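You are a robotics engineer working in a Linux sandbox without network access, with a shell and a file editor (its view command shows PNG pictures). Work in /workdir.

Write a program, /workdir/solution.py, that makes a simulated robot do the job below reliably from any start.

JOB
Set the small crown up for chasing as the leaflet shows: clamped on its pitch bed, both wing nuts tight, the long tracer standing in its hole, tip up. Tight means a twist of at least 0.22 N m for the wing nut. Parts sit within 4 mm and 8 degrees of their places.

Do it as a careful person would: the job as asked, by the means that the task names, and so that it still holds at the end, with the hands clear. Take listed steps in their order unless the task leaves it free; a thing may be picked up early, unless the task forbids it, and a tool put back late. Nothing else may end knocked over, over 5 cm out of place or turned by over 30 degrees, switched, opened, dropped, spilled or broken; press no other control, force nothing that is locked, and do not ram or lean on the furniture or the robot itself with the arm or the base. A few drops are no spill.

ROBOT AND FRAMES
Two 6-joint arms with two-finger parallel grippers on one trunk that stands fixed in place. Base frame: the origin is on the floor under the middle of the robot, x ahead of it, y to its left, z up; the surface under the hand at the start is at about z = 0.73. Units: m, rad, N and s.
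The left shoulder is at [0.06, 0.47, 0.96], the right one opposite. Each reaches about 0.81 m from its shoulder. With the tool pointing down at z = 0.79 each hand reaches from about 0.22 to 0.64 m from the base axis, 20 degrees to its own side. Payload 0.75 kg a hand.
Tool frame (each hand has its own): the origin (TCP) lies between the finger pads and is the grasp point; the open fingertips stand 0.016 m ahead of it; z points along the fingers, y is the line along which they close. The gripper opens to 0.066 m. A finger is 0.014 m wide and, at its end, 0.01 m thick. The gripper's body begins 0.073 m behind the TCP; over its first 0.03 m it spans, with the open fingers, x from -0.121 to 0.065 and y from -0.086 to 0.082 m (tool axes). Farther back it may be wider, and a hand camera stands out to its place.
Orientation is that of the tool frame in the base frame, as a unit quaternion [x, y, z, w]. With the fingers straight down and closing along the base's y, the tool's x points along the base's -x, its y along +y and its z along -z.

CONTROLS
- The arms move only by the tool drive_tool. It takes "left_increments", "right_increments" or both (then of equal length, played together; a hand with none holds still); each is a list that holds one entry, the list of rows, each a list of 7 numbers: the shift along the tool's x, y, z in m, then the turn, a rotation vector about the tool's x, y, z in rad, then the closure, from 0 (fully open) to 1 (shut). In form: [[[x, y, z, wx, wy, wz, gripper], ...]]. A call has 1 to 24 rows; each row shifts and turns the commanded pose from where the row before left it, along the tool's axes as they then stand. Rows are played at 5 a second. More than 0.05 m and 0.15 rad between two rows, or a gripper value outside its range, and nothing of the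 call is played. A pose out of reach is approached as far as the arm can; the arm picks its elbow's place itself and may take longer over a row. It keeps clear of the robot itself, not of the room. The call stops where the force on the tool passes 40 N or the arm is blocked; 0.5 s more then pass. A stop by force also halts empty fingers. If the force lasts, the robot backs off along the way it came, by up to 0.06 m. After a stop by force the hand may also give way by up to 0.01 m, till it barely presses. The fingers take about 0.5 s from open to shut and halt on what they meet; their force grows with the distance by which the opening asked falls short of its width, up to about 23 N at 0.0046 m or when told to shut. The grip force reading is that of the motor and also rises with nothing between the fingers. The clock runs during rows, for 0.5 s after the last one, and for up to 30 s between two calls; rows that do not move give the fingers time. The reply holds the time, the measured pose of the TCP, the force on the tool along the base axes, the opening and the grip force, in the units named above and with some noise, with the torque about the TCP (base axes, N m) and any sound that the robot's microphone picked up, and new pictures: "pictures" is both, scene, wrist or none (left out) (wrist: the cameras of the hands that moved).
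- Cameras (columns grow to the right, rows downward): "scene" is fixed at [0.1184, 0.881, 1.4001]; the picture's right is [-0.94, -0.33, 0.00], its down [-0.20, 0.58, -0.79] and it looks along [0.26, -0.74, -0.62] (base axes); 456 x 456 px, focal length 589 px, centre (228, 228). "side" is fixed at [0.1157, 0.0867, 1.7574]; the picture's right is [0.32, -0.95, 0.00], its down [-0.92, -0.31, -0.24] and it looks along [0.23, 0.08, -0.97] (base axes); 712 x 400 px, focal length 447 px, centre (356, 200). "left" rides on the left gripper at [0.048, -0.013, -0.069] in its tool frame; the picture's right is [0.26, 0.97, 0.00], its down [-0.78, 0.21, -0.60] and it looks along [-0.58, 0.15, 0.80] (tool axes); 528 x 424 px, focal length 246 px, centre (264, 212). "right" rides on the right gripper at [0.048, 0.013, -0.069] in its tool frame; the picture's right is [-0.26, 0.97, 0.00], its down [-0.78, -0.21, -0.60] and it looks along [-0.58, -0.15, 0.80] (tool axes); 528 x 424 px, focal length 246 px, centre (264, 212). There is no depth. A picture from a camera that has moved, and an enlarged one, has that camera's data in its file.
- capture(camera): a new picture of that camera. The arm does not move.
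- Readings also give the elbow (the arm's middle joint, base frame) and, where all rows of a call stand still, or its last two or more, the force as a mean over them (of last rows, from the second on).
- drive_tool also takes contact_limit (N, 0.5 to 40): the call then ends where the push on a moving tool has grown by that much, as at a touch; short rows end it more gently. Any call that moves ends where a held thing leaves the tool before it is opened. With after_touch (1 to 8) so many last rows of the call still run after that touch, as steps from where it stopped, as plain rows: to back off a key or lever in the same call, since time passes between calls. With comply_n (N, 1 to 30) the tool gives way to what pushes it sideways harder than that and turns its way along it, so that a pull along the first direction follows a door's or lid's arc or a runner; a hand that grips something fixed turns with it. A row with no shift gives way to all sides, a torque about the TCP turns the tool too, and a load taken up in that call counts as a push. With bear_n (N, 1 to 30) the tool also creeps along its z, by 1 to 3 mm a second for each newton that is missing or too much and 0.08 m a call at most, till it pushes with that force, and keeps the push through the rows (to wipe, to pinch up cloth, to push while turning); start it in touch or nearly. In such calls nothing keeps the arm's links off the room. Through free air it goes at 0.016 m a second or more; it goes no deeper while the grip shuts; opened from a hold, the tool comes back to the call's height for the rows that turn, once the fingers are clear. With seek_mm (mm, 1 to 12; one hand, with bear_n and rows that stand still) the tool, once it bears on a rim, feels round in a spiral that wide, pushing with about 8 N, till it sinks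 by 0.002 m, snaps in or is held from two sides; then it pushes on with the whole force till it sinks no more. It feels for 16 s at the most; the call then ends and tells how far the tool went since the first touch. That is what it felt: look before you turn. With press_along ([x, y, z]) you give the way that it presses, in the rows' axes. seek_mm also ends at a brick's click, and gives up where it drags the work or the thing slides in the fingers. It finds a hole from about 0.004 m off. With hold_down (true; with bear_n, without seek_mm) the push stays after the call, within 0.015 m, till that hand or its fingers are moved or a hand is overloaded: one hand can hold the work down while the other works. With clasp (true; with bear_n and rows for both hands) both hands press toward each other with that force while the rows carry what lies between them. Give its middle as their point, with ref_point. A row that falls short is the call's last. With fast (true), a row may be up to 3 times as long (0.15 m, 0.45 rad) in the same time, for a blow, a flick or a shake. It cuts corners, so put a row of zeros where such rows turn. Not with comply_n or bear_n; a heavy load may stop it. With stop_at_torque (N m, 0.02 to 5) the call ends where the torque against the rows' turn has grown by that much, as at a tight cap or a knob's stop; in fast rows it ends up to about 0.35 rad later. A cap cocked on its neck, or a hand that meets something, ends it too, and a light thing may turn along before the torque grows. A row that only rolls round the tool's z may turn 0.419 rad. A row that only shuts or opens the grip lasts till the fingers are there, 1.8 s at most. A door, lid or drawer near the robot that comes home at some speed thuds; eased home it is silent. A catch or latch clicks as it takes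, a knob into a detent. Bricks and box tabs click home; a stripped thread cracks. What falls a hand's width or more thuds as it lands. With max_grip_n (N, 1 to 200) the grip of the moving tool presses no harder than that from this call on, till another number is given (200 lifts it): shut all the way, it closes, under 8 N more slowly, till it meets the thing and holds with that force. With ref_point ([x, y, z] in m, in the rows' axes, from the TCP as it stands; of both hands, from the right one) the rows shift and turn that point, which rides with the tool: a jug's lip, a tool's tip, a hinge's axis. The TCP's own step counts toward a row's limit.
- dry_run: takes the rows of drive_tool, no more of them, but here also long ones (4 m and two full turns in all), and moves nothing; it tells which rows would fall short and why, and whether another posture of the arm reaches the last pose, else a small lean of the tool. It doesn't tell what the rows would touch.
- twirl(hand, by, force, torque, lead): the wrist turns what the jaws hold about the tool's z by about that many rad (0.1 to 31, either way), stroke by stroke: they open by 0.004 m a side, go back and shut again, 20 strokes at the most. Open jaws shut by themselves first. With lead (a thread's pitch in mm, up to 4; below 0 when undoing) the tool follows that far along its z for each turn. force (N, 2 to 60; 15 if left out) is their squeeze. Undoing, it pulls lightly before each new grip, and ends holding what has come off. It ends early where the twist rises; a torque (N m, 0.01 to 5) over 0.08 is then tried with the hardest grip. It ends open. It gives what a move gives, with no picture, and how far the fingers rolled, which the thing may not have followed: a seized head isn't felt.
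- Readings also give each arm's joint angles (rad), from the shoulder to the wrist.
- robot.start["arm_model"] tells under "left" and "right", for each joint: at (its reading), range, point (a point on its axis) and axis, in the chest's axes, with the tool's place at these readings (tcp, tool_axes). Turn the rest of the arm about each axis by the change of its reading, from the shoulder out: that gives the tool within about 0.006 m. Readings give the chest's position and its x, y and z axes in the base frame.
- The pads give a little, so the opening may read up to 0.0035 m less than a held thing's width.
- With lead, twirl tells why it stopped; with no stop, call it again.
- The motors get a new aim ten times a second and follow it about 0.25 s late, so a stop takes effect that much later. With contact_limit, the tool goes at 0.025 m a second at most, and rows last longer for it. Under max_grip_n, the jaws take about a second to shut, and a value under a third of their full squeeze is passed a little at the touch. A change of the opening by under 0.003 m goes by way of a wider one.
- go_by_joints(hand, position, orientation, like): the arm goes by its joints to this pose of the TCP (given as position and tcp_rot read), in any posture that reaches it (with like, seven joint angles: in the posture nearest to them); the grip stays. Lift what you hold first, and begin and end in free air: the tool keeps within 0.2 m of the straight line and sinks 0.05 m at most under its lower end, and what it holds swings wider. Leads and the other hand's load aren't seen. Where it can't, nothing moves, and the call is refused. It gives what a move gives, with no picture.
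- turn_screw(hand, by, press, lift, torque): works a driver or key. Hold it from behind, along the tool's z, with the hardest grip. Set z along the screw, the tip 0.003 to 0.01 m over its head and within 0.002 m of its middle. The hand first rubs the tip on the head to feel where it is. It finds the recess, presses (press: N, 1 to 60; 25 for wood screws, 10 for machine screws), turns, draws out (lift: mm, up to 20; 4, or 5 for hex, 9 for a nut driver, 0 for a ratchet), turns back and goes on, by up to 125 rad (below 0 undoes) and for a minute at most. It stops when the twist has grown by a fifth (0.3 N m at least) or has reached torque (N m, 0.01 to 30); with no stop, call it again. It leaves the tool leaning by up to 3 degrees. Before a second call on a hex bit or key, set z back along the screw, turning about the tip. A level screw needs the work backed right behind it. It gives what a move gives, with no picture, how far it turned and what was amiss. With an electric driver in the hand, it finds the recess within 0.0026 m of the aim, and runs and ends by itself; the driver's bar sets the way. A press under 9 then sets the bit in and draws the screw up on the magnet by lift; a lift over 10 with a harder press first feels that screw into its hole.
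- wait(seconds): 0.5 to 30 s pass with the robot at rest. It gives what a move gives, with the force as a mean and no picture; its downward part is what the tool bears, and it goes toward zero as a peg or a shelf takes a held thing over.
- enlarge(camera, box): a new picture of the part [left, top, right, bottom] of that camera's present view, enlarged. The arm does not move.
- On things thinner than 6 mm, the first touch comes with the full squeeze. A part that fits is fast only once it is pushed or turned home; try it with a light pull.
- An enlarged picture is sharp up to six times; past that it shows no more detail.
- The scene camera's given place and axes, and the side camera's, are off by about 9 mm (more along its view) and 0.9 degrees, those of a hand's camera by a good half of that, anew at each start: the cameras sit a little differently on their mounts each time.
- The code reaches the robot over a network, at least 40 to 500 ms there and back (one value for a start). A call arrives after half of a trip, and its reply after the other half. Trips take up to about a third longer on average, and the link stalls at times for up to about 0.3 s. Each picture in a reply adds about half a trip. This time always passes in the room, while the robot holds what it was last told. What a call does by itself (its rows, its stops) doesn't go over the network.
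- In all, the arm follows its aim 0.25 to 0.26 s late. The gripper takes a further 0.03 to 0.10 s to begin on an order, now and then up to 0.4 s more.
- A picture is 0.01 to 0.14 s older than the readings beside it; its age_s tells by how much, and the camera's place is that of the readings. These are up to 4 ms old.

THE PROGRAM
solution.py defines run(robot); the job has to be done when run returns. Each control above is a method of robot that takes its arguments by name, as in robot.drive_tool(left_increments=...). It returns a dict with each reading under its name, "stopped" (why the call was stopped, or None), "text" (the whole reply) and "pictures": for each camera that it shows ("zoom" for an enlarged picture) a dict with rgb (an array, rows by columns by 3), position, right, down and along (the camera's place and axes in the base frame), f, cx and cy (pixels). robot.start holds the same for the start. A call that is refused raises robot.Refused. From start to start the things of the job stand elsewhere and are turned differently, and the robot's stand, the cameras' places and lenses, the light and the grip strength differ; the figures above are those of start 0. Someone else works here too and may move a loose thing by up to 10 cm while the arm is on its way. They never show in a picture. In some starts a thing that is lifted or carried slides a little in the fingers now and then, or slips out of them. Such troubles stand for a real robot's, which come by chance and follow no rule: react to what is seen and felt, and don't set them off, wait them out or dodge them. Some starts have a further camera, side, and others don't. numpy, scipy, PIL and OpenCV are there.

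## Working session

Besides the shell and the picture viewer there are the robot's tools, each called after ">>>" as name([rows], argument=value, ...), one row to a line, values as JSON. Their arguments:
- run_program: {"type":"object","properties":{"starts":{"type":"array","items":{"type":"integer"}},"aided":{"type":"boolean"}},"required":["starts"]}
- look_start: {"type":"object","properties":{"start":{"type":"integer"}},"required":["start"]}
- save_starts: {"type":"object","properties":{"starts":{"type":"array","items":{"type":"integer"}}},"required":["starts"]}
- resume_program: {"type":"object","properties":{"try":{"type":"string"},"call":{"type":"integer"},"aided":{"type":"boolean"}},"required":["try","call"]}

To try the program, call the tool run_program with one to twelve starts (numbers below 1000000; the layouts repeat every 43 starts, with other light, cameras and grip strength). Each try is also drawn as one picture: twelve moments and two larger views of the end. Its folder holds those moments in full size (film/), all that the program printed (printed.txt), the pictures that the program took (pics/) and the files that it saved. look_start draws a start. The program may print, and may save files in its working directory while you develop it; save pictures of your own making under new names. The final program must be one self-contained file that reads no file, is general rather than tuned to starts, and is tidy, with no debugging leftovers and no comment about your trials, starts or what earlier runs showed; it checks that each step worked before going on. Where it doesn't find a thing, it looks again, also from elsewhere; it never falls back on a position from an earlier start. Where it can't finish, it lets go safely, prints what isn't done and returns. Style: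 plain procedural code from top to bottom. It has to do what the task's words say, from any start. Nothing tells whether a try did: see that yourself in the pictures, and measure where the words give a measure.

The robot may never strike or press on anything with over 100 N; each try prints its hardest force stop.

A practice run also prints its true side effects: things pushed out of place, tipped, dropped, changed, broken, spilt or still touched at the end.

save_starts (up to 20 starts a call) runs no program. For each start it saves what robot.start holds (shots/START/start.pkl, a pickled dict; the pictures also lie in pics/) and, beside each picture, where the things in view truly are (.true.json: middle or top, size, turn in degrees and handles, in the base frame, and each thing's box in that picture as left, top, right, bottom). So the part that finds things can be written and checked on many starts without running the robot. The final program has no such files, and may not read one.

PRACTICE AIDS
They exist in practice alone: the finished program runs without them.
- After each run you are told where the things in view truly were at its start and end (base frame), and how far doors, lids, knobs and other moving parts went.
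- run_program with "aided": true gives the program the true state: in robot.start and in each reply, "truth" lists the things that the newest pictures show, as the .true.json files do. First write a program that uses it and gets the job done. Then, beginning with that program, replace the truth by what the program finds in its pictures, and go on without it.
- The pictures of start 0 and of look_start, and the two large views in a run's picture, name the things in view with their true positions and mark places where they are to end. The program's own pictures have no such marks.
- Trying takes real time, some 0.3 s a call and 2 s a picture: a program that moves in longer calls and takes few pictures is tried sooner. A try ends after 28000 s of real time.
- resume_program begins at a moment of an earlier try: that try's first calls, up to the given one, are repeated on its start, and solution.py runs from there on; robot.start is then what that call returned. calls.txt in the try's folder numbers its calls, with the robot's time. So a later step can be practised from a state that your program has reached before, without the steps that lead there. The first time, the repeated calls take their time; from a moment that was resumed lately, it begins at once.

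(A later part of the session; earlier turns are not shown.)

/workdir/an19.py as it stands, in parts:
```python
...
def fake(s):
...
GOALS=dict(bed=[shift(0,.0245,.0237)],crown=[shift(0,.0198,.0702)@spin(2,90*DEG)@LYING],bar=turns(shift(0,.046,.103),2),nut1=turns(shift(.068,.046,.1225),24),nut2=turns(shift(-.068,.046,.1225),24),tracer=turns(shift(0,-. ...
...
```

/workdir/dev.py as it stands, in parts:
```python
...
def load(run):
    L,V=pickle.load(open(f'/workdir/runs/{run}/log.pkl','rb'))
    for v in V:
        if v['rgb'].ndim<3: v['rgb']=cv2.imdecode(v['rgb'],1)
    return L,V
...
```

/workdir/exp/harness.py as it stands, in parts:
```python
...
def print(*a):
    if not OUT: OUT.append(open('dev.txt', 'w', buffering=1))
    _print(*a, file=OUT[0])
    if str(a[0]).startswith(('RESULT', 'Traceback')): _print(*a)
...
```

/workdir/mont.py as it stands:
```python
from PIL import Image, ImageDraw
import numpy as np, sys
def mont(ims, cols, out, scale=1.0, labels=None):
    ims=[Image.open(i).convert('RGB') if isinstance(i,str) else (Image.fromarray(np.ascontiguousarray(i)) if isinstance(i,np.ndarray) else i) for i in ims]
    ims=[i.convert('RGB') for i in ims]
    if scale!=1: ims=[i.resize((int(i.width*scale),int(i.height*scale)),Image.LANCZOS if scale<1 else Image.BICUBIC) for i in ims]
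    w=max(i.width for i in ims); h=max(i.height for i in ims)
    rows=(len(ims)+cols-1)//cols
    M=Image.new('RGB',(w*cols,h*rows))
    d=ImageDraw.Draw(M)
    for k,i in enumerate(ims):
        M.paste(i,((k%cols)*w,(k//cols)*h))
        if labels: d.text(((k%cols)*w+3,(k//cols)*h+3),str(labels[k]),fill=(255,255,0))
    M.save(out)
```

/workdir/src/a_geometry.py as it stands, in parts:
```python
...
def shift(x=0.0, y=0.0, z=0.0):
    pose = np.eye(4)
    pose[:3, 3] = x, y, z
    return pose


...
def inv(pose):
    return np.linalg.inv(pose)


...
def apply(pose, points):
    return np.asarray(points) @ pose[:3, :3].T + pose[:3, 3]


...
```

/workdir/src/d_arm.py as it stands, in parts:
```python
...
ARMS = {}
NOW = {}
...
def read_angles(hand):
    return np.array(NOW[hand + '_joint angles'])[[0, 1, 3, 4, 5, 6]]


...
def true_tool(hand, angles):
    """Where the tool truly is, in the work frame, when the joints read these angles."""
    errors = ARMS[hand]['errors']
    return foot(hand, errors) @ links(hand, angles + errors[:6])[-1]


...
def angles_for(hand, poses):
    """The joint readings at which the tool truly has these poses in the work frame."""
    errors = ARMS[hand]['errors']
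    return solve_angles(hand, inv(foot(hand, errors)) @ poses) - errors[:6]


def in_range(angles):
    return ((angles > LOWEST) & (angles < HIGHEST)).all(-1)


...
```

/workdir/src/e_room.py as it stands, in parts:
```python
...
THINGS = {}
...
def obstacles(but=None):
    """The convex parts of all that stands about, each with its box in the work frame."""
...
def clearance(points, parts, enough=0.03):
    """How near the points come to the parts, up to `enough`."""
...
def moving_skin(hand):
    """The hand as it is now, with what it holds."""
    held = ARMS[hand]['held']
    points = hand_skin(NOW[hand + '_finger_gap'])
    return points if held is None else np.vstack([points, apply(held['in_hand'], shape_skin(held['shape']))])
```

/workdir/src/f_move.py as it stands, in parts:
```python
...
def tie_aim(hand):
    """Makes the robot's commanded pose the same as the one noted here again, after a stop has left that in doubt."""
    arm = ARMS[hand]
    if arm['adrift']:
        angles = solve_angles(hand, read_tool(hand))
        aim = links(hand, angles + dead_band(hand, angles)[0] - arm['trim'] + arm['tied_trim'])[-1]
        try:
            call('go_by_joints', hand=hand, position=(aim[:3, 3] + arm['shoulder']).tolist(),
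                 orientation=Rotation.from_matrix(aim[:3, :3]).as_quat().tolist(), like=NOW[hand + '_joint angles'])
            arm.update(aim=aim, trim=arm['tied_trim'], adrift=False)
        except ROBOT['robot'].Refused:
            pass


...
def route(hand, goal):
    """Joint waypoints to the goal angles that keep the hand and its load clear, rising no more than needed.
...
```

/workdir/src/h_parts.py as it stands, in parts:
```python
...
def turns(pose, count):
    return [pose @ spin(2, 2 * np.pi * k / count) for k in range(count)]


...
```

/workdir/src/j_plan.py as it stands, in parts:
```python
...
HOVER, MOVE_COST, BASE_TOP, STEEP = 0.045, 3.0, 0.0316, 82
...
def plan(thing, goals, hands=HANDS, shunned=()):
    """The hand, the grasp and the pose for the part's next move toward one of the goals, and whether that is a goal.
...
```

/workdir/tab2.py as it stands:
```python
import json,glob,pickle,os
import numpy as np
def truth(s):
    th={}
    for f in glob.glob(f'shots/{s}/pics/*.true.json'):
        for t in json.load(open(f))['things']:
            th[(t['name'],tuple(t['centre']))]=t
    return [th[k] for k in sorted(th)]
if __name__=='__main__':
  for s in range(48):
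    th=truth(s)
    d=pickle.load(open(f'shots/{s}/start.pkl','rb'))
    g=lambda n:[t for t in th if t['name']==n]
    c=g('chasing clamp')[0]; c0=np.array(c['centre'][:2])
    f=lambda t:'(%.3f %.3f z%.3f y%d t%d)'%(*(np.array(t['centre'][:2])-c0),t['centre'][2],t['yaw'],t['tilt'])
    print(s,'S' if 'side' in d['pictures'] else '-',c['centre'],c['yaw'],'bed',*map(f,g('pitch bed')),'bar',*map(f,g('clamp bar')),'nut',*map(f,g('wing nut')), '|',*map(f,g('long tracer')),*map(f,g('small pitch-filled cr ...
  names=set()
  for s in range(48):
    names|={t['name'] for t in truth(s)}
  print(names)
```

```bash
cd /workdir; for s in 184 185 186; do echo == $s; grep -vE "CK|  lower|sight" runs/059_start$s/dev.txt | tail -n +7 | cut -c1-170 | head -70; done; grep -l dropped runs/*/printed.txt runs/*/*.txt runs/*/*.json 2>/dev/null | head
```

```text
== 184
#61 plan bed ('left', 'g25 w55 l11>10', '[ 0.  24.5 23.7] [0. 0. 0.]', True, 3.7) 0.2s
#65  confirm bed True s0.76 moved [-0.4  0.3 -0.4] [0.7 0.7 0.1] T[-0.4  0.7 -0.1] y14.0 t0
#77   held True s0.77 moved [-1.3  0.2  0. ] [-0.  -0.4  0. ] gap 0.0563 at [ 92.2 223.   36.8] [  1.5  -2.2 103.8] T[ 0.7  0.5 -0.2] y14.0 t1
#78  DROPPING bed row 16 25 [ 40.5  48.8 189.5] [-13.4  -5.2  22.8]
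#81  TRAVEL FAILED left [ -0.2  16.1 101.1] [ -0.  11. -90.] [ 0.88  0.9   0.87 -0.11  1.53 -0.67] ight_elbow: [0.0114, -0.4768, 1.2622]
left joints allow a turn about the tool's z of: [2.618, -3.316]
chest position: [0.0, 0.0, 0.9599]
chest axes: [[1.0, 0.0, 0.0], [0.0, 1.0, 0.0], [0.0, 0.0, 1.0]]
#81   LOST bed [38. 51. 15.]
#84  check_clamp False [([0.417, 0.052, 0.807], -90.0)]
#87  study bed s0.74 NONE [-22.   2.  15.] T[-20  20  47] y-91.0 t180
#90  study bed s0.72 [-20.1  20.3  32.1] [  0.   -1.5 178.6] T[0.3 0.3 0.1] y-91.0 t180
#90 plan bed ('left', 'g14 w55 l20>20', '[ 60. 210.   0.] [  0.   0. 120.]', False, 7.3) 1.8s
#93  confirm bed True s0.79 moved [0.2 0.2 0.2] [ 0.7 -1.4 -0.1] T[0.2 0.4 0.2] y-91.0 t180
#103   held True s0.75 moved [-1.7  0.1 -0.2] [ 0.  -0.6 -0. ] gap 0.0556 at [-22.4  20.9  67.9] [ -1.1  -0.5 179.1] T[-1.2 -0.3 -1.1] y-91.0 t179
#103  put_down 
#105   held True s0.73 moved [-0.2  0.   0.1] [-0.  -0.9  0. ] gap 0.0556 at [ 58.3 211.7  43.1] [  1.2  -0.5 120.1] T[-2.4 -0.2 -0.9] y-150.0 t179
#118 plan bed ('left', 'g25 w55 l10>10', '[ 0.  24.5 23.7] [0. 0. 0.]', True, 3.6) 0.1s
#122  confirm bed True s0.77 moved [ 3.4  0.4 -0.8] [-0.2  0.6  0.1] T[-0.4  0.5 -0.8] y-150.0 t180
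#135   held True s0.74 moved [-0.2  0.3 -0.3] [ 0.   0.1 -0. ] gap 0.0559 at [ 59.9 212.7  37.8] [  1.4  -1.  119.6] T[ 0.4  1.6 -0.2] y-150.0 t179
#138   held True s0.73 moved [ 0.3  0.  -0.5] [-0.  -0.3  0. ] gap 0.0559 at [-0.7 24.2 67.3] [-0.1  0.3 -0.2] T[-0.6 -1.8  0.3] y90.0 t179
#151   held True s0.70 moved [ 0.1 -0.1 -0. ] [ 0.   0.3 -0. ] gap 0.0559 at [-0.3 23.  24.7] [-0.2 -0.1 -0.1] T[-0.3 -1.9 -0.3] y90.0 t179
#155  confirm bed True s0.76 moved [ 0.9  0.2 -0.3] [-0.7  0.9 -0.1] T[ 1.1 -0.1 -0.6] y90.0 t180
#155 SEAT bed left t 335.8
#155 plan crown ('left', 'g6 w57 l10>10', '[ 0.  19.8 70.2] [-90.  90.   0.]', True, 3.9) 0.1s
#158  confirm crown True s0.56 moved [-2.2  0.9 -0.4] [ 0.2 -0.1  0.4] T[-1.1  1.6 -0.6] y0.0 t90
#169   held True s0.47 moved [-0.7  0.4 -0.8] [-0.   0.1  0.8] gap 0.0576 at [-43.2 248.5  77.3] [ 31.7  88.9 121.9] T[-1.2  2.5  0.3] y10.0 t90
#171   held True s0.51 moved [ 0.1  0.  -0.5] [ 0.2 -0.  -0.6] gap 0.0576 at [ -1.8  19.1 113. ] [ 71.7  89.7 162.2] T[-0.8  2.1  1. ] y-9.0 t90
#181    wiggle sank -0.2 [4.6, -7.0, 9.7]
#182    wiggle sank -0.0 [-6.5, 6.1, 5.9]
#184   held True s0.50 moved [-0.1 -0.1  0.2] [ 0.6 -1.1 -0. ] gap 0.0576 at [ 0.7 19.5 83.7] [-44.   88.8  46.2] T[-1.3  1.5  0.7] y10.0 t91
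#187   held True s0.48 moved [ 0.  -0.   0.1] [ 0.3  0.1 -0.1] gap 0.0576 at [ -0.1  17.9 117. ] [-139.8   89.2  -49.8] T[-1.1  1.9  0. ] y-19.0 t89
#197    wiggle sank 0.0 [6.5, -8.7, 9.6]
#198    wiggle sank -0.0 [1.2, -1.6, 8.8]
#200   held True s0.50 moved [ 0.  -0.1  0.3] [ 1.6 -1.  -0.1] gap 0.0576 at [ 0.9 19.7 83.5] [-78.7  88.5  11.4] T[-1.1  1.7  0.5] y6.0 t90
#203   held True s0.49 moved [-0.1  0.  -0. ] [ 0.5 -0.1 -0.1] gap 0.0576 at [ -0.3  19.7 117.2] [-93.9  89.2  -4.1] T[-1.3  1.7  0.2] y-28.0 t90
#213    wiggle sank 0.1 [4.7, -7.2, 9.6]
#214    wiggle sank -0.0 [6.2, -8.1, 11.0]
#216   held True s0.49 moved [ 0.  -0.   0.1] [ 0.7 -1.1 -0.7] gap 0.0576 at [ 2.4 18.3 83.6] [-77.7  88.9  13.1] T[-0.6  2.3  0.6] y9.0 t90
#219   held True s0.48 moved [0.  0.1 0.1] [1.6 0.1 0. ] gap 0.0576 at [  1.6  19.  118.6] [-102.    88.1  -12.1] T[-0.4  2.   0.6] y-122.0 t89
#229    wiggle sank -0.1 [-5.6, 4.7, 7.5]
#230    wiggle sank -0.0 [-2.0, 1.9, 8.7]
#232   held True s0.52 moved [-0.  -0.   0.2] [ 1.5 -1.  -1. ] gap 0.0573 at [ 0.5 18.3 83.9] [-95.   88.   -3.8] T[-0.5  2.3  0.9] y177.0 t90
#235   held True s0.51 moved [ 0.1 -0.2 -0.3] [0.7 0.1 0.4] gap 0.0573 at [ -1.5  20.8 116.5] [-84.6  89.1   4.6] T[-0.5  1.8  1.5] y172.0 t90
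#243    wiggle sank -0.2 [-6.9, 6.0, 4.9]
#244    wiggle sank -0.0 [0.4, -1.8, 6.8]
#246   held True s0.52 moved [0.  0.  0.3] [ 1.1 -0.6 -0.3] gap 0.0573 at [ 1.4 20.3 83.9] [-92.7  89.2  -2.4] T[-0.6  1.3  0.9] y174.0 t90
#249   held True s0.50 moved [ 0.  -0.  -0.1] [0.2 0.1 0.1] gap 0.0573 at [  0.2  18.9 115.5] [-135.3   89.6  -45.4] T[-0.8  1.9  0.5] y177.0 t90
#258    wiggle sank -0.1 [4.7, -2.8, 6.7]
#259    wiggle sank 0.0 [7.1, -6.9, 8.1]
#261   held True s0.50 moved [-0.1  0.   0.2] [ 0.  -0.5 -0.2] gap 0.0573 at [ 1.  18.8 83.7] [ 132.4   89.7 -137.1] T[-1.   1.8  0.7] y179.0 t90
#264  check_clamp False [([0.417, 0.052, 0.807], -90.0)]
#265  DROPPING crown row 4 16 [ -3.6  35.5 228.8] [-114.8   80.9  -60.8]
#268  TRAVEL FAILED left [-40.5 257.9  88. ] [ 9.2 -4.5 89.3] [0.46 0.35 1.91 0.01 1.06 2.03] ight_elbow: [0.0102, -0.4768, 1.2622]
left joints allow a turn about the tool's z of: [4.712, -1.222]
chest position: [0.0, 0.0, 0.9599]
chest axes: [[1.0, 0.0, 0.0], [0.0, 1.0, 0.0], [0.0, 0.0, 1.0]]
#268   LOST crown [-3. 36. 15.]
#268   held FAIL s0.50 moved [0. 0. 0.] [0. 0. 0.] gap 0.0 at [ -3.5  36.  233.7] [-112.9   80.2  -58.5] T[ 12.5 239.  952.7] y142.0 t103
#285  study crown s0.37 NONE [227. 122.  26.] T[ -16 -203 -719] y142.0 t103
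#293  study crown s0.29 NONE [227.  50.  26.] T[ -16 -203 -719] y142.0 t103
#374  study crown s0.08 NONE [ 173. -376.   26.] T[ -16 -203 -719] y142.0 t103
#378  study crown s0.09 NONE [ 227. -229.   26.] T[ -16 -203 -719] y142.0 t103
#425 SEAT crown FAILED t 899.6
RESULT ['crown on the bed', 'bar over the studs', 'first wing nut tight', 'second wing nut tight', 'both wing nuts tried again', 'tracer in its hole'] calls 426 t 903.0
== 185
#61 plan bed ('left', 'g27 w55 l1>0', '[ 0.  24.5 23.7] [0. 0. 0.]', True, 4.7) 0.5s
#65  confirm bed True s0.78 moved [-0.  -0.6 -0.2] [-0.6 -0.6  0.6] T[-0.2 -1.4 -2. ] y-99.0 t0
#77   held True s0.71 moved [ 1.1 -0.4 -1.4] [-0.   0.8 -0. ] gap 0.056 at [ 37.5 225.3  35.1] [ 0.7  1.1 -8.7] T[-0.2 -0.9  0.1] y-99.0 t1
#78  DROPPING bed row 11 20 [ 39.9  73.2 191.5] [-8.3 -9.5 -2.5]
#81  TRAVEL FAILED left [ 0.4 16.3 98.6] [ -0.   -0.8 -90. ] [ 0.9   0.92  0.82  0.02  1.37 -0.63] t_elbow: [0.0169, -0.4755, 1.2631]
left joints allow a turn about the tool's z of: [2.269, -3.84]
chest position: [-0.0001, 0.0, 0.9599]
chest axes: [[1.0, 0.0, 0.0], [0.0, 1.0, 0.0], [0.0, 0.0, 1.0]]
#81   LOST bed [39. 74. 15.]
#84  check_clamp False [([0.417, 0.002, 0.807], -90.0)]
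#87  study bed s0.72 NONE [-16.  56.  15.] T[-20  63  47] y-108.0 t180
#90  study bed s0.75 [-20.4  62.8  32.9] [  0.6   0.3 161.5] T[-0.4 -0.   0.9] y-108.0 t180
#90 plan bed ('left', 'g27 w55 l1>0', '[ 0.  24.5 23.7] [0. 0. 0.]', True, 5.0) 0.2s
#93  confirm bed True s0.79 moved [ 0.1  0.1 -0.4] [0.1 0.2 0. ] T[-0.3  0.1  0.5] y-108.0 t180
#104   held True s0.74 moved [-0.5 -0.6  0.5] [ 0.  -0.4 -0. ] gap 0.0554 at [-22.   68.2  67.7] [ -0.6  -1.5 161.5] T[ 0.3 -0.1 -0.3] y-108.0 t178
#107   held True s0.75 moved [0.1 0.1 0. ] [ 0.  0. -0.] gap 0.0554 at [ 0.  26.2 68.1] [0.1 0.1 0.2] T[0.1 1.2 0.1] y90.0 t180
#114    wiggle sank 5.7 [-4.4, 6.3, 0.8]
#119   held True s0.73 moved [-0.   0.  -0.1] [ 0.   0.1 -0. ] gap 0.0554 at [ 0.4 25.2 24. ] [ 0.2 -0.4 -0.2] T[ 0.2  0.2 -0. ] y90.0 t180
#123  confirm bed True s0.72 moved [ 0.5 -0.1  0.1] [-1.   0.6 -0.5] T[ 0.6 -0.3 -0.2] y90.0 t180
#123 SEAT bed left t 249.6
#123 plan crown ('left', 'g9 w57 l0>0', '[ 0.  19.8 70.2] [-90.  90.   0.]', True, 3.9) 0.1s
#125  confirm crown True s0.63 moved [-0.8  0.1 -0.4] [ 0.2 -0.3  0.6] T[0.1 0.  0.3] y0.0 t90
#136   held True s0.60 moved [ 0.7 -0.3  0.1] [-1.1 -0.1 -0.6] gap 0.0577 at [-42.5 247.6  76.2] [-27.9  89.   63. ] T[0.5 0.6 0.2] y16.0 t91
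#137  DROPPING crown row 15 17 [  5.1  15.  161.4] [-143.5   85.2  -53.3]
#140  TRAVEL FAILED left [  0.6  32.9 125.9] [ -1.1   0.2 -90.6] [ 0.88  0.86  0.85  0.03  1.43 -0.66] _elbow: [0.0151, -0.4772, 1.2604]
left joints allow a turn about the tool's z of: [2.269, -3.665]
chest position: [-0.0001, 0.0, 0.9599]
chest axes: [[1.0, 0.0, 0.0], [0.0, 1.0, 0.0], [0.0, 0.0, 1.0]]
#140   LOST crown [ 6. 14. 15.]
#142  confirm crown True s0.46 moved [ 2.6 13.6 -0.1] [-0.3 -0.1 -0.9] T[-2.4 25.4 -9.9] y68.0 t103
#145  check_clamp False [([0.417, 0.002, 0.807], -90.0)]
#145 plan crown ('right', 'g3 w57 l30>30', '[ 0.  19.8 70.2] [-90.  90.   0.]', True, 5.7) 0.1s
#148  confirm crown FAIL s0.26 moved [ 0.5 -5.9 -0.7] [ 0.2 -0.  -7. ] T[ 5  8 80] y68.0 t103
#148  TAKE FAILED crown 0.0662
#151  study crown s0.50 [10.6 -5.5 58. ] [ 0.2 79.8 84.6] T[  5.6 -13.5 -22. ] y68.0 t103
#151 plan crown ('left', 'g11 w57 l0>10', '[ 0.  19.8 70.2] [-90.  90.   0.]', True, 5.6) 0.2s
#153  confirm crown True s0.39 moved [-4.6 -3.6  0.3] [-0.8 -0.   3.6] T[  1.  -17.1 -21.7] y68.0 t103
#169  TAKE FAILED crown 0.0655
#172  study crown s0.52 [31.4 54.  58.3] [   0.2   80.3 -144.8] T[ 25.4  42.  -21.7] y71.0 t103
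#172 plan crown ('left', 'g10 w57 l0>10', '[ 0.  19.8 70.2] [-90.  90.   0.]', True, 4.4) 0.1s
#175  confirm crown FAIL s0.10 moved [-8.6  2.8  0.2] [ -0.2   0.4 -11.8] T[ 6 12 80] y71.0 t103
#175  TAKE FAILED crown 0.0655
#177  study crown s0.52 [-0.7 -3.7 57.9] [ 0.2 79.6 80.4] T[ -6.7 -15.7 -22.1] y71.0 t103
#177 plan crown ('right', 'g5 w57 l30>20', '[ 0.  19.8 70.2] [-90.  90.   0.]', True, 4.6) 0.1s
#180  confirm crown True s0.44 moved [ 6.3 10.6  0.4] [ 0.2 -0.  -0.3] T[ -0.4  -5.2 -21.7] y71.0 t103
#195  TAKE FAILED crown 0.0658
#198  study crown s0.54 [12.3  9.  58.2] [-0.3 80.2 75.9] T[  5.3 -10.  -21.8] y54.0 t103
#198 plan crown ('left', 'g11 w57 l0>10', '[ 0.  19.8 70.2] [-90.  90.   0.]', True, 5.7) 0.1s
#200  confirm crown True s0.44 moved [-3.4 -2.   4. ] [-3.8  0.2  1.3] T[ -0.1 -12.  -17.8] y46.0 t103
#215  TAKE FAILED crown 0.0658
#217  study crown s0.48 [11.2 16.8 56.9] [-0.2 79.1 75.1] T[  0.2 -10.2 -23.1] y47.0 t103
#217 plan crown ('right', 'g18 w57 l52>42', '[ 0.  19.8 70.2] [-90.  90.   0.]', True, 10.5) 3.0s
#220  confirm crown True s0.45 moved [-5.8  2.5 -2.9] [3.9 1.9 3.9] T[ -5.6  -7.7 -26.1] y47.0 t103
#233  TAKE FAILED crown 0.066
#237  study crown s0.55 [11.3 15.8 51.6] [-7.6 77.2 84. ] T[  7.3 -12.2 -28.4] y18.0 t103
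#237 plan crown None 2.0s
#239  study crown s0.46 [ 7.2 18.  58.3] [-0.3 79.9 84.1] T[  3.2 -10.  -21.7] y18.0 t103
#243  study bar s0.79 [ 136.7 -139.5    3.9] [ -0.1   0.4 -96.9] T[0.8 0.5 1.2] y-7.0 t0
#246  study nut s0.74 [ -40.7 -148.8    0.2] [0.1 0.  9.1] T[0.3 0.2 0.1] y9.0 t0
#246 plan crown ('right', 'g18 w57 l52>42', '[ 0.  19.8 70.2] [-90.  90.   0.]', True, 10.7) 6.2s
#246 plan crown ('right', 'g18 w57 l52>42', '[ 0.  19.8 70.2] [-90.  90.   0.]', True, 10.7) 2.5s
#248  confirm crown True s0.41 moved [-3.1  1.1 -4.9] [-1.5  3.5 13.4] T[  0.1  -8.9 -26.6] y18.0 t103
#260  TAKE FAILED crown 0.066
#263  study crown s0.54 [ 0.7 14.5 59.1] [ -2.3  72.1 116.8] T[  3.7  -8.5 -20.9] y39.0 t103
#263 plan crown ('left', 'g13 w57 l2>20', '[ 0.  19.8 70.2] [-90.  90.   0.]', True, 4.6) 0.2s
#265  confirm crown True s0.39 moved [ 6.  -3.3  0.8] [-0.4 -0.1 -1.9] T[  9.8 -11.8 -20.1] y39.0 t103
#275   held FAIL s0.28 moved [0. 0. 0.] [0. 0. 0.] gap 0.0533 at [ 5.1 12.5 96.5] [  0.5  71.6 117.5] T[  4.1 -15.5 -19.5] y40.0 t104
#277   held FAIL s0.26 moved [0. 0. 0.] [0. 0. 0.] gap 0.0533 at [  9.2  11.2 106.5] [ -2.2  72.8 114.9] T[  4.2 -15.8 -19.5] y40.0 t102
#303 plan crown ('left', 'g13 w57 l3>20', '[ 0.  19.8 70.2] [-90.  90.   0.]', True, 5.2) 0.1s
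#305  confirm crown True s0.40 moved [6.7 3.4 0.6] [-0.2  0.   0.6] T[  9.5 -11.4 -19.4] y40.0 t103
== 186
#62 plan bed ('left', 'g27 w55 l0>0', '[ 0.  24.5 23.7] [0. 0. 0.]', True, 4.6) 0.1s
#66  confirm bed True s0.79 moved [ 0.5 -0.1  0.6] [ 0.8 -0.5 -0. ] T[ 0.7 -1.3 -0.8] y-95.0 t0
#78   held True s0.75 moved [ 0.7  0.3 -0.7] [-0.  -1.6 -0. ] gap 0.0561 at [159.7 -42.   32.6] [ 0.1  2.3 -4.6] T[ 0.3 -0.  -0.4] y-95.0 t2
#79  DROPPING bed row 7 21 [172.5 -55.4 176.3] [-7.  -9.5 -4.2]
#82  TRAVEL FAILED left [-0.3 16.2 97.4] [ -0.   2. -90.] [ 0.72  0.37  1.84 -0.1   0.98 -0.83] ight_elbow: [0.0123, -0.4761, 1.2597]
left joints allow a turn about the tool's z of: [1.92, -4.014]
chest position: [0.0, -0.0, 0.9601]
chest axes: [[1.0, 0.0, 0.0], [0.0, 1.0, 0.0], [0.0, 0.0, 1.0]]
#82   LOST bed [170. -54.  15.]
#85  check_clamp False [([0.367, 0.202, 0.807], -90.0)]
#88  study bed s0.76 [169.7 -54.   -1.1] [-1.6  0.5 -6. ] T[-0.2  0.4 -1.1] y-96.0 t0
#88 plan bed ('left', 'g27 w55 l2>0', '[ 0.  24.5 23.7] [0. 0. 0.]', True, 4.7) 0.4s
#90  confirm bed True s0.75 moved [1.  0.2 1. ] [ 0.5  0.1 -0.4] T[ 0.9  0.4 -0.1] y-96.0 t0
#102   held True s0.69 moved [-0.1  0.6 -0.1] [-0.   0.4  0. ] gap 0.0562 at [166.9 -52.4  34.8] [-0.3  1.7 -6.3] T[ 1.3 -0.3 -0.2] y-96.0 t1
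#104   held True s0.71 moved [0.1 0.1 0.5] [-0.  -0.7 -0. ] gap 0.0562 at [ 0.3 22.2 69.6] [-1.  -0.4  0.1] T[ 1.2 -0.5 -0.4] y-90.0 t1
#117   held True s0.66 moved [-0.5 -0.1  0.3] [ 0.  -1.8 -0. ] gap 0.0561 at [ 1.4 24.6 23.2] [-1.9 -0.4  0.1] T[ 1.3  0.1 -0.8] y-89.0 t1
#120  confirm bed True s0.77 moved [0.3 0.4 0. ] [-0.6 -0.2  0.7] T[ 0.2  0.  -0.3] y-89.0 t0
#120 SEAT bed left t 274.2
#120 plan crown ('left', 'g6 w57 l11>10', '[ 0.  19.8 70.2] [-90.  90.   0.]', True, 3.9) 0.1s
#123  confirm crown True s0.49 moved [-1.3  0.3  0.8] [-0.5  0.2  0. ] T[0.9 1.8 0.4] y0.0 t90
#134   held True s0.46 moved [-1.2  0.4  0.1] [ 0.4  0.6 -0.5] gap 0.0576 at [-43.5 246.8  79.9] [-150.5   88.9  -60.1] T[0.5 2.8 0.9] y-8.0 t90
#135  DROPPING crown row 10 16 [ 18.9  83.3 165.8] [-123.2   80.4  -32.9]
#138  TRAVEL FAILED left [  0.6  30.8 124.9] [  0.5 -10.3  89.5] [ 0.75  0.35  1.76 -0.21  1.17  2.37] ght_elbow: [0.0121, -0.4772, 1.2617]
left joints allow a turn about the tool's z of: [5.236, -0.698]
chest position: [0.0, -0.0, 0.9601]
chest axes: [[1.0, 0.0, 0.0], [0.0, 1.0, 0.0], [0.0, 0.0, 1.0]]
#138   LOST crown [20. 81. 15.]
#141  check_clamp False [([0.367, 0.202, 0.807], -90.0)]
#155  study crown s0.35 NONE [ 50. 203.  26.] T[ 27 196  47] y-110.0 t0
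#157  study crown s0.34 NONE [ 20. 221.  26.] T[ 27 196  47] y-110.0 t0
#159  study crown s0.38 NONE [ 35. 176.  26.] T[ 27 196  47] y-110.0 t0
#199  study crown s0.31 NONE [227. 383.  26.] T[ 27 196  47] y-110.0 t0
#208  study crown s0.05 NONE [ -88. -415.   26.] T[ 27 196  47] y-110.0 t0
#210  study crown s0.30 NONE [-148. -313.   26.] T[ 27 196  47] y-110.0 t0
#210  study crown s0.22 NONE [-148. -481.   26.] T[ 27 196  47] y-110.0 t0
#304  study crown s0.11 NONE [-70. -70.  26.] T[ 27 196  47] y-110.0 t0
#306  study crown s0.06 NONE [ 53. -88.  26.] T[ 27 196  47] y-110.0 t0
#308  study crown s0.07 NONE [-64. -82.  26.] T[ 27 196  47] y-110.0 t0
#308 SEAT crown FAILED t 746.7
RESULT ['crown on the bed', 'bar over the studs', 'first wing nut tight', 'second wing nut tight', 'both wing nuts tried again', 'tracer in its hole'] calls 309 t 756.2
```

```bash
cd /workdir; for r in 04[0-9] 05[0-8]; do for d in runs/${r}_*; do grep -h "LOST" $d/dev.txt 2>/dev/null | awk -v d=$d '{print substr(d,6), $3}'; done; done | sort | uniq -c | awk '{printf "%s:%s×%s  ", $2,$3,$1}'; echo; ls -d runs/04[0-9]_* runs/05[0-8]_* | wc -l; for s in 180 181 182 183 187; do echo == $s; grep -E "DROPPING|FAILED [a-z]+ 0|SEAT|NONE|None|DRAG|MOVED" runs/059_start$s/dev.txt | cut -c1-130; done
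```

```text
042_start102:nut×1  042_start11:bar×1  042_start61:bar×1  042_start80:crown×1  045_start80:bar×1  046_start46:crown×1  046_start46:tracer×1  050_start153:nut×1  050_start162:bar×1  051_start134:nut×1  051_start135:bar×1  051_start135:bed×1  051_start136:bed×1  051_start136:nut×1  051_start137:bed×1  051_start137:nut×1  051_start138:nut×1  051_start139:crown×2  051_start165:bar×1  053_start165:bar×1  056_start150:bar×1  056_start150:crown×1  057_start155:bar×1  057_start156:bar×1  057_start156:tracer×1  057_start157:other×1  057_start158:nut×1  057_start164:bar×1  057_start172:bed×1  057_start175:nut×1  057_start175:tracer×1  058_start177:bar×2  
106
== 180
#78  DROPPING bed row 22 40 [ 71.1  99.3 190.3] [-10.    8.7  93.1]
#87 plan bed None 3.0s
#92 plan bed None 1.8s
#108  DRAG bed True [72. 99. 46.] [ 7. 19.  0.]
#125  TAKE FAILED bed 0.0662
#192 SEAT bed left t 360.6
#206  DROPPING crown row 3 17 [-10.6 187.8 110. ] [-115.2   87.2  -24.9]
#249 SEAT crown left t 435.5
#297 SEAT bar right t 493.9
#313  DROPPING nut row 15 21 [-14.  -93.9  82.7] [  2.   -0.3 -38.2]
#358 SEAT nut left t 583.4
#548  DROPPING other nut row 14 21 [ 45.4 -71.2 132.3] [-3.9 -2.7 -2.9]
#594 SEAT other nut right t 921.7
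#782  DROPPING tracer row 12 12 [-32.7 -82.6  81.1] [114.1  89.7  84.5]
#832 SEAT tracer right t 1279.2
== 181
#77  DROPPING bed row 3 12 [ 99.9 201.4  48.8] [  0.4   0.2 -82.6]
#149 SEAT bed left t 287.9
#163  DROPPING crown row 15 17 [  0.4  16.4 153.6] [-140.9   87.   -51. ]
#168 SEAT crown left t 313.4
#185  DROPPING bar row 1 17 [ 159.  -129.2   65.1] [   3.     0.9 -117.2]
#205  TAKE FAILED bar 0.0001
#244 SEAT bar right t 422.5
#279 SEAT nut right t 463.9
#457  DROPPING other nut row 18 19 [-58.5  31.1 160.1] [-0.2  0.1  1.2]
#528 SEAT other nut right t 843.6
#719  DROPPING tracer row 3 12 [ 106.4 -225.3   68.2] [-162.4   87.8 -170. ]
#798 SEAT tracer right t 1213.2
== 182
#65  TAKE FAILED bed 0.0658
#67  study bed s0.80 NONE [ 95. 287.  15.] T[ 90 293  15] y-82.0 t0
#85  DROPPING bed row 5 24 [111.4 278.  147.6] [-8.3 -9.4  9. ]
#128 SEAT bed left t 265.1
#142  DROPPING crown row 8 16 [ 10.7 110.7 150.7] [-134.6   84.5  -44.3]
#150  study crown s0.13 NONE [-76.  41.  26.] T[ 71 265  26] y7.0 t103
#198 SEAT crown left t 378.2
#214  DROPPING bar row 16 19 [  0.6  50.9 208.4] [  -5.5    2.1 -179.4]
#235  study bar s0.75 NONE [-25. 149. 107.] T[  4 151  24] y-124.0 t22
#238  study bar s0.40 NONE [  8. 128. 107.] T[  4 151  24] y-124.0 t22
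#239  study bar s0.33 NONE [-67. 167. 107.] T[  4 151  24] y-124.0 t22
#241  study bar s0.30 NONE [ -4. 170. 107.] T[  4 151  24] y-124.0 t22
#254  study bar s0.42 NONE [ 29. 137.   7.] T[  4 151  24] y-124.0 t22
#257  study bar s0.54 NONE [  5. 158.   7.] T[  4 151  24] y-124.0 t22
#257  study bar s0.29 NONE [ 80. 119.   7.] T[  4 151  24] y-124.0 t22
#298 SEAT bar left t 599.1
#315  DROPPING nut row 3 12 [163.7 -50.4 105.1] [ 3.8 -4.5 -8.8]
#438 SEAT nut left t 824.0
#648 SEAT other nut right t 1123.7
#889 SEAT tracer right t 1474.0
== 183
#77  DROPPING bed row 8 25 [138.  234.5 174.4] [  6.1 -14.1 -50.9]
#121 SEAT bed left t 284.5
#137  DROPPING crown row 11 16 [  9.9  30.5 187.2] [-135.    81.9  -45.4]
#154  TAKE FAILED crown 0.0658
#228 SEAT crown right t 490.9
#231  TAKE FAILED bar 0.0444
#248  DROPPING bar row 9 10 [-19.8 -96.2  81.9] [ -0.7   1.3 157.4]
#294 SEAT bar left t 626.2
#310  DROPPING nut row 5 14 [ -34.9 -216.2   61.2] [ -3.3  -0.3 122.7]
#317  study nut s0.47 NONE [ -61. -232.   11.] T[ -59 -231    7] y130.0 t120
#320  study nut s0.46 NONE [ -58. -235.   11.] T[ -59 -231    7] y130.0 t120
#323  study nut s0.40 NONE [ -58. -232.   11.] T[ -59 -231    7] y130.0 t120
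#336  study nut s0.39 NONE [ -58. -232.   11.] T[ -59 -231    7] y130.0 t120
#339  study nut s0.45 NONE [ -58. -235.   11.] T[ -59 -231    7] y130.0 t120
#342  study nut s0.41 NONE [ -58. -232.   11.] T[ -59 -231    7] y130.0 t120
#386  study nut s0.45 NONE [ -55. -238.   11.] T[ -59 -231    7] y130.0 t120
#389 plan nut None 8.8s
#392  study nut s0.45 NONE [ -58. -235.   11.] T[ -59 -231    7] y130.0 t120
#395  study nut s0.46 NONE [ -58. -235.   11.] T[ -59 -231    7] y130.0 t120
#398  study nut s0.34 NONE [ -58. -232.   11.] T[ -59 -231    7] y130.0 t120
#411  study nut s0.35 NONE [ -58. -232.   11.] T[ -59 -231    7] y130.0 t120
#414  study nut s0.47 NONE [ -58. -235.   11.] T[ -59 -231    7] y130.0 t120
#513  TAKE FAILED nut 0.0001
#553 SEAT nut left t 1259.2
#730  DROPPING other nut row 6 25 [ -28.1 -256.    66.5] [14.8  4.8 -8.9]
#775 SEAT other nut right t 1641.8
#1000  DROPPING tracer row 8 28 [  1.5 -83.8 123.8] [-73.6  63.5  82. ]
#1092 SEAT tracer right t 2200.0
== 187
#77  DROPPING bed row 3 8 [ 54.4 198.   61.5] [ 0.  -1.8 -9. ]
#122 SEAT bed left t 263.7
#135  DROPPING crown row 10 17 [ 14.2  83.1 159.1] [-135.4   84.7  -45.8]
#187 SEAT crown left t 365.2
#203  DROPPING bar row 18 19 [  1.   50.7 175.2] [  -2.5    1.6 -179.9]
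#209 SEAT bar right t 397.9
#227  DROPPING nut row 10 18 [ 95.  -73.6 128.2] [ -5.5  -1.1 -18.9]
#289 SEAT nut right t 525.1
#483  DROPPING other nut row 4 15 [   5.8 -174.7   90. ] [  3.6  -1.2 -38.5]
#528 SEAT other nut right t 857.1
#716  TAKE FAILED tracer 0.0
#719  study tracer s0.30 NONE [ 131. -286.    5.] T[ 130 -285   21] y-89.0 t90
#738  DROPPING tracer row 6 18 [  91.6 -270.4   71.8] [60.6 72.7 93.8]
#835 SEAT tracer right t 1299.0
```

```bash
cd /workdir; cat an19.py dev.py; for d in runs/057_* runs/055_*; do python3 - $d <<'EOF'
import sys,pickle,numpy as np
LOG,V=pickle.load(open(sys.argv[1]+'/log.pkl','rb'))
EOF
break; done
```

```text
from dev import *
from tab2 import truth
import time
def fake(s):
    st=pickle.load(open(f'shots/{s}/start.pkl','rb')); set_up_arms(st); THINGS.clear()
    c=[t for t in truth(s) if t['name']=='chasing clamp'][0]['centre']
    for h in HANDS: ARMS[h]['foot']=shift(-c[0],-c[1],-.745)@ARMS[h]['foot']
    n=0
    for t in truth(s):
        A=shift(*(np.array(t['centre'])-[c[0],c[1],.745])); y=t.get('yaw',0)*DEG
        if t['name']=='pitch bed': new_thing('bed','bed')['pose']=A@spin(2,y+90*DEG)@shift(z=-.015)
        if t['name']=='clamp bar': new_thing('bar','bar')['pose']=A@spin(2,y+90*DEG)@shift(z=-.004)
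        if t['name']=='wing nut':
            n+=1; new_thing('nut%d'%n,'nut')['pose']=A@spin(2,y)@spin(0,t.get('tilt',0)*DEG)@shift(z=-.011)
        if t['name']=='long tracer': new_thing('tracer','tracer')['pose']=A@LYING
        if t['name'].startswith('small pitch'): new_thing('crown','crown')['pose']=A@spin(2,90*DEG)@LYING
    return c
GOALS=dict(bed=[shift(0,.0245,.0237)],crown=[shift(0,.0198,.0702)@spin(2,90*DEG)@LYING],bar=turns(shift(0,.046,.103),2),nut1=turns(shift(.068,.046,.1225),24),nut2=turns(shift(-.068,.046,.1225),24),tracer=turns(shift(0,-.085,.059),2))
if __name__=='__main__':
  for s in map(int,sys.argv[1:]):
    c=fake(s); print(s,c[:2])
    for n,g in GOALS.items():
        t=THINGS[n]; txt=''; t0=time.time()
        for k in range(4):
            p=plan(t,g)
            if p is None: txt+=' NONE'; t['pose']=g[0]; break
            G=t['grasps'][p['grasp']]
            lean=lambda P:round(np.arccos(np.clip(-(P@G['tool'])[2,2],-1,1))/DEG)
            txt+=' | %s w%d%s l%d>%d c%.1f'%(p['hand'][0],G['width']*1e3,'R'*G['rough'],lean(t['pose']),lean(p['pose']),p['cost'])
            t['pose']=p['pose']
            if p['last']: break
            txt+=' @%s t%d'%((p['pose'][:3,3]*1e3).round().astype(int).tolist(),np.arccos(p['pose'][2,2])/DEG)
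            if t['kind']=='nut' and p['pose'][2,2]>.5: t['pose']=p['pose']@inv(ON_RIM) if p['pose'][2,2]<.99 else p['pose']
        print('  ',n,txt,'%.1fs'%(time.time()-t0))
import glob,os,pickle,sys
for f in sorted(glob.glob('/workdir/src/[a-y]_*.py')): exec(compile(open(f).read(),f,'exec'))
from mont import mont
from plot import plot
import devlib as dl
from vis0 import pics
np.set_printoptions(precision=3,suppress=True,linewidth=200)
def overlay(view,items,scale=1,cols=((0,255,0),(255,0,255),(0,255,255),(255,255,0),(255,0,0))):
    im=cv2.resize(np.clip(view['rgb'],0,255).astype(np.uint8),None,fx=scale,fy=scale,interpolation=cv2.INTER_CUBIC)
    for k,(shape,pose) in enumerate(items):
        px=edge_points(view,shape,pose,3/scale)[0]
        for u,v in np.round((px+.5)*scale-.5).astype(int): im[v,u]=cols[k%len(cols)]
    return im
def offline_calib(s,n=None):
    """calibrate ARMS from cams.pkl sightings of start s"""
    out=pickle.load(open('cams.pkl','rb'))[s]
    st=pickle.load(open(f'shots/{s}/start.pkl','rb')); set_up_arms(st); B=out[0]['B']
    for h in HANDS:
        ARMS[h]['foot']=inv(B)@ARMS[h]['foot']
        for o in [o for o in out if o['h']==h and o['sc']>.68 and o['n']>200][:n]:
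            C=shift(*-ARMS[h]['shoulder'])@B@o['C0']
            w=np.linalg.inv(np.linalg.inv(o['info'])+WOBBLE)
            ARMS[h]['sightings'].append(((o['q'],inv(links(h,o['q'])[-1])@C),o['C'],w))
        learn_errors(h); learn_errors(h)
def offview(p):
    h=p['cam']; NOW.update(p['r']); q=read_angles(h)
    return make_view(p,true_camera(h,(q,inv(links(h,q)[-1])@read_camera(h,p)),ARMS[h]['errors']))
import fit0
def sheet(p,C,O,U,V,ur,vr,res=.0002,grid=.01,gam=.6): return fit0.sheet(p,C,O,U,V,ur,vr,res,grid,gam)
def offview(p):
    h=p['cam']; NOW.update(p['r']); q=read_angles(h)
    v=make_view(p,true_camera(h,(q,inv(links(h,q)[-1])@read_camera(h,p)),ARMS[h]['errors']))
    v['hiding']=fingers_at(v['camera']@inv(mount(h)),NOW[h+'_finger_gap']); return v
def true_poses(s,th=None):
    from tab2 import truth
    c=[t for t in truth(s) if t['name']=='chasing clamp'][0]['centre']; out=[]
    for t in th or truth(s):
        A=shift(*(np.array(t['centre'])-[c[0],c[1],.745])); y=t.get('yaw',0)*DEG
        if t['name']=='pitch bed': out.append(('bed',A@spin(2,y+90*DEG)@shift(z=-.015)))
        if t['name']=='clamp bar': out.append(('bar',A@spin(2,y+90*DEG)@shift(z=-.0045)))
        if t['name']=='wing nut': out.append(('nut',A@spin(2,y)@shift(z=-.011)))
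        if t['name']=='long tracer': out.append(('tracer',A@spin(1,90*DEG)))
        if t['name'].startswith('small pitch'): out.append(('crown',A@spin(2,y)@spin(0,-90*DEG)))
    return out
SHAPES=dict(bed=BED,bar=BAR,nut=NUT,tracer=TRACER,crown=CROWN)
def crop(v,shape,pose,size=300,pad=1.15,gam=.7,extra=[]):
    px=project(v,apply(pose,np.vstack([p['corners'] for p in shape]))); c=(px.min(0)+px.max(0))/2; k=size/((px.max(0)-px.min(0)).max()*pad)
    M=np.array([[k,0,size/2-k*c[0]],[0,k,size/2-k*c[1]]])
    w=dict(v,rgb=255*(np.clip(cv2.warpAffine(v['rgb'],M,(size,size),flags=cv2.INTER_CUBIC),0,255)/255)**gam,f=v['f']*k,centre=v['centre']*k+M[:,2])
    return overlay(w,[(shape,pose)]+extra)
def load(run):
    L,V=pickle.load(open(f'/workdir/runs/{run}/log.pkl','rb'))
    for v in V:
        if v['rgb'].ndim<3: v['rgb']=cv2.imdecode(v['rgb'],1)
    return L,V
def revive(V,late=None,old=False):
    """view from a harness record; late = record whose calibration is used"""
    h=V['hand']; C=late or V
    ARMS.setdefault(h,dict(held=None)).update(errors=C['errors'],foot=C['foot'],mount=V['mount'],board=V['board'],held=None); ARMS.setdefault(OTHER[h],dict(held=None))
    NOW[h+'_finger_gap']=V['gap']; v=make_view(V,None); v['shot']=V['shot']; aim_view(h,v); v['board']=V['board'].copy()
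    if not V.get('new'): v['board'][1]-=v['board'][0]
    return v
def rect(v,frame,xs,ys,res=.00025,gam=.6,grid_=.01):
    P=apply(frame,grid(xs,ys,0,res)); im=255*(np.clip(sample(v['rgb'],project(v,P)),0,255)/255)**gam
    im=np.ascontiguousarray(im.astype(np.uint8))
    if grid_:
        for x in np.arange(np.ceil(xs[0]/grid_),xs[1]/grid_):
            for y in np.arange(np.ceil(ys[0]/grid_),ys[1]/grid_):
                cv2.circle(im,(int(round((y*grid_-ys[0])/res)),int(round((x*grid_-xs[0])/res))),2 if x==0 or y==0 else 1,(0,255,0) if x==0 or y==0 else (255,255,0),-1)
    return im
```

```bash
cd /workdir; cat > an81.py <<'EOF'
from an19 import *
def put(hand,pose):
    a=angles_for(hand,pose); NOW[hand+'_joint angles']=[a[0],a[1],0,*a[2:]]
def peak(hand,w):
    pts=[read_angles(hand),*w]
    return max(true_tool(hand,a)[2,3] for p,q in zip(pts,pts[1:]) for a in np.linspace(p,q,5))
for s in map(int,sys.argv[1:]):
    c=fake(s); txt='%d %s'%(s,c[:2])
    for n in ('bed','crown','bar'):
        t=THINGS[n]
        for k in range(4):
            p=plan(t,GOALS[n])
            if p is None: t['pose']=GOALS[n][0]; break
            G=t['grasps'][p['grasp']]; h=p['hand']
            start=shift(z=HOVER)@t['pose']@G['tool']; goal=shift(z=HOVER)@p['pose']@G['tool']
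            put(h,start); t.update(in_hand=inv(G['tool']),pose=None); ARMS[h]['held']=t; NOW[h+'_finger_gap']=G['width']
            t0=time.time(); w=route(h,angles_for(h,goal)); base=max(start[2,3],goal[2,3])
            txt+=' | %s +%d'%(n,(peak(h,w)-base)*1e3)
            points,parts=moving_skin(h),obstacles(); res=[]
            for L in (.09,.15):
                for j,turn in enumerate(turns(np.eye(4),8)):
                    d=turn[:3,0]*L; gate=shift(*d)@goal
                    if not in_range(angles_for(h,gate)): continue
                    cl=min(clearance(apply(shift(*d*u)@goal,points),parts) for u in np.linspace(0,1,int(L/.01)))
                    if cl>.004:
                        w=route(h,angles_for(h,gate))
                        if w: res.append((round((peak(h,w)-base)*1e3),round(cl*1e3),j,L))
            txt+=' %s'%sorted(res)[:1]
            ARMS[h]['held']=None; t['pose']=p['pose']
            if p['last']: break
    print(txt)
EOF
timeout 550 python3 an81.py $(seq 0 24)
```

```text
0 [0.367, 0.202] | bed +107 [(105, 18, 6, 0.15)] | crown +62 [(0, 14, 2, 0.09)] | bar +5 [(0, 21, 5, 0.09)]
1 [0.367, 0.102] | bed +114 [(111, 10, 2, 0.09)] | crown +73 [(0, 14, 2, 0.09)] | bar +28 [(0, 27, 7, 0.09)] | bar +42 [(0, 16, 5, 0.15)]
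2 [0.367, 0.002] | bed +133 [(44, 10, 2, 0.15)] | crown +86 [(0, 14, 2, 0.09)] | bar +58 [(0, 21, 7, 0.09)]
3 [0.417, 0.052] | bed +131 [(22, 10, 2, 0.15)] | crown +84 [(0, 14, 2, 0.09)] | bar +27 [(0, 27, 7, 0.09)] | bar +16 [(0, 21, 5, 0.09)]
4 [0.367, 0.002] | bed +133 [(17, 10, 2, 0.09)] | crown +86 [(0, 14, 2, 0.09)] | bar +58 [(0, 21, 7, 0.09)]
5 [0.417, 0.002] | bed +140 [(24, 11, 2, 0.15)] | crown +56 [(0, 15, 2, 0.09)] | bar +30 [(0, 21, 5, 0.09)]
6 [0.417, 0.052] | bed +131 [(22, 10, 2, 0.15)] | crown +84 [(0, 14, 2, 0.09)] | bar +8 [(0, 24, 5, 0.15)] | bar +16 [(0, 21, 5, 0.09)]
7 [0.367, 0.002] | bed +0 [(0, 25, 0, 0.09)] | bed +133 [(0, 10, 2, 0.09)] | crown +86 [(0, 14, 2, 0.09)] | bar +93 [(0, 21, 7, 0.09)]
8 [0.417, 0.002] | bed +140 [(2, 11, 2, 0.09)] | crown +56 [(0, 15, 2, 0.09)] | bar +30 [(0, 21, 5, 0.09)]
9 [0.417, -0.048] | bed +26 [(0, 27, 0, 0.09)] | bed +144 [(24, 10, 2, 0.15)] | crown +60 [(0, 14, 2, 0.09)] | bar +56 [(0, 21, 5, 0.09)]
10 [0.367, 0.002] | bed +133 [(22, 10, 2, 0.15)] | crown +86 [(0, 14, 2, 0.09)] | bar +58 [(0, 21, 5, 0.09)]
11 [0.417, 0.052] | bed +131 [(22, 10, 2, 0.15)] | crown +84 [(0, 14, 2, 0.09)] | bar +27 [(0, 27, 7, 0.09)] | bar +16 [(0, 21, 5, 0.09)]
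12 [0.417, 0.052] | bed +131 [(22, 10, 2, 0.15)] | crown +84 [(0, 14, 2, 0.09)] | bar +54 [(0, 27, 7, 0.15)] | bar +18 [(0, 21, 5, 0.09)]
13 [0.417, 0.002] | bed +140 [(0, 11, 2, 0.09)] | crown +56 [(0, 15, 2, 0.09)] | bar +97 [(0, 21, 7, 0.09)]
14 [0.367, 0.202] | bed +118 [(5, 13, 6, 0.09)] | crown +62 [(0, 14, 2, 0.09)] | bar +17 [(0, 21, 5, 0.09)]
15 [0.417, -0.048] | bed +26 [(26, 14, 5, 0.09)] | bed +144 [(24, 10, 2, 0.15)] | crown +60 [(0, 14, 2, 0.09)] | bar +56 [(0, 21, 7, 0.09)]
16 [0.467, 0.102] | bed +131 [(23, 10, 2, 0.15)] | crown +85 [(0, 14, 2, 0.09)] | bar +0 [(0, 30, 4, 0.09)] | bar +24 [(0, 21, 5, 0.09)]
17 [0.367, 0.002] | bed +133 [(44, 10, 2, 0.15)] | crown +86 [(0, 14, 2, 0.09)] | bar +29 [(0, 21, 5, 0.09)]
18 [0.417, -0.048] | bed +27 [(28, 14, 5, 0.09)] | bed +144 [(24, 10, 2, 0.15)] | crown +60 [(0, 14, 2, 0.09)] | bar +60 [(0, 21, 5, 0.15)]
19 [0.367, 0.002] | bed +131 [(21, 10, 2, 0.15)] | crown +86 [(0, 14, 2, 0.09)] | bar +58 [(0, 21, 5, 0.09)]
20 [0.467, 0.102] | bed +131 [(23, 10, 2, 0.15)] | crown +85 [(0, 14, 2, 0.09)] | bar +25 [(21, 23, 5, 0.09)] | bar +54 [(0, 21, 5, 0.09)]
21 [0.367, 0.002] | bed +133 [(44, 10, 2, 0.15)] | crown +86 [(0, 14, 2, 0.09)] | bar +29 [(0, 21, 5, 0.09)]
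22 [0.417, 0.052] | bed +131 [(22, 10, 2, 0.15)] | crown +84 [(0, 14, 2, 0.09)] | bar +27 [(0, 27, 7, 0.09)] | bar +18 [(0, 21, 5, 0.09)]
23 [0.367, -0.098] | bed +26 [(0, 27, 1, 0.15)] | bed +142 [(31, 8, 2, 0.15)] | crown +61 [(0, 14, 2, 0.09)] | bar +25 [(0, 21, 5, 0.09)]
24 [0.467, 0.102] | bed +131 [(23, 10, 2, 0.15)] | crown +85 [(0, 14, 2, 0.09)] | bar +51 [(20, 23, 6, 0.15)] | bar +49 [(0, 21, 5, 0.09)]
```

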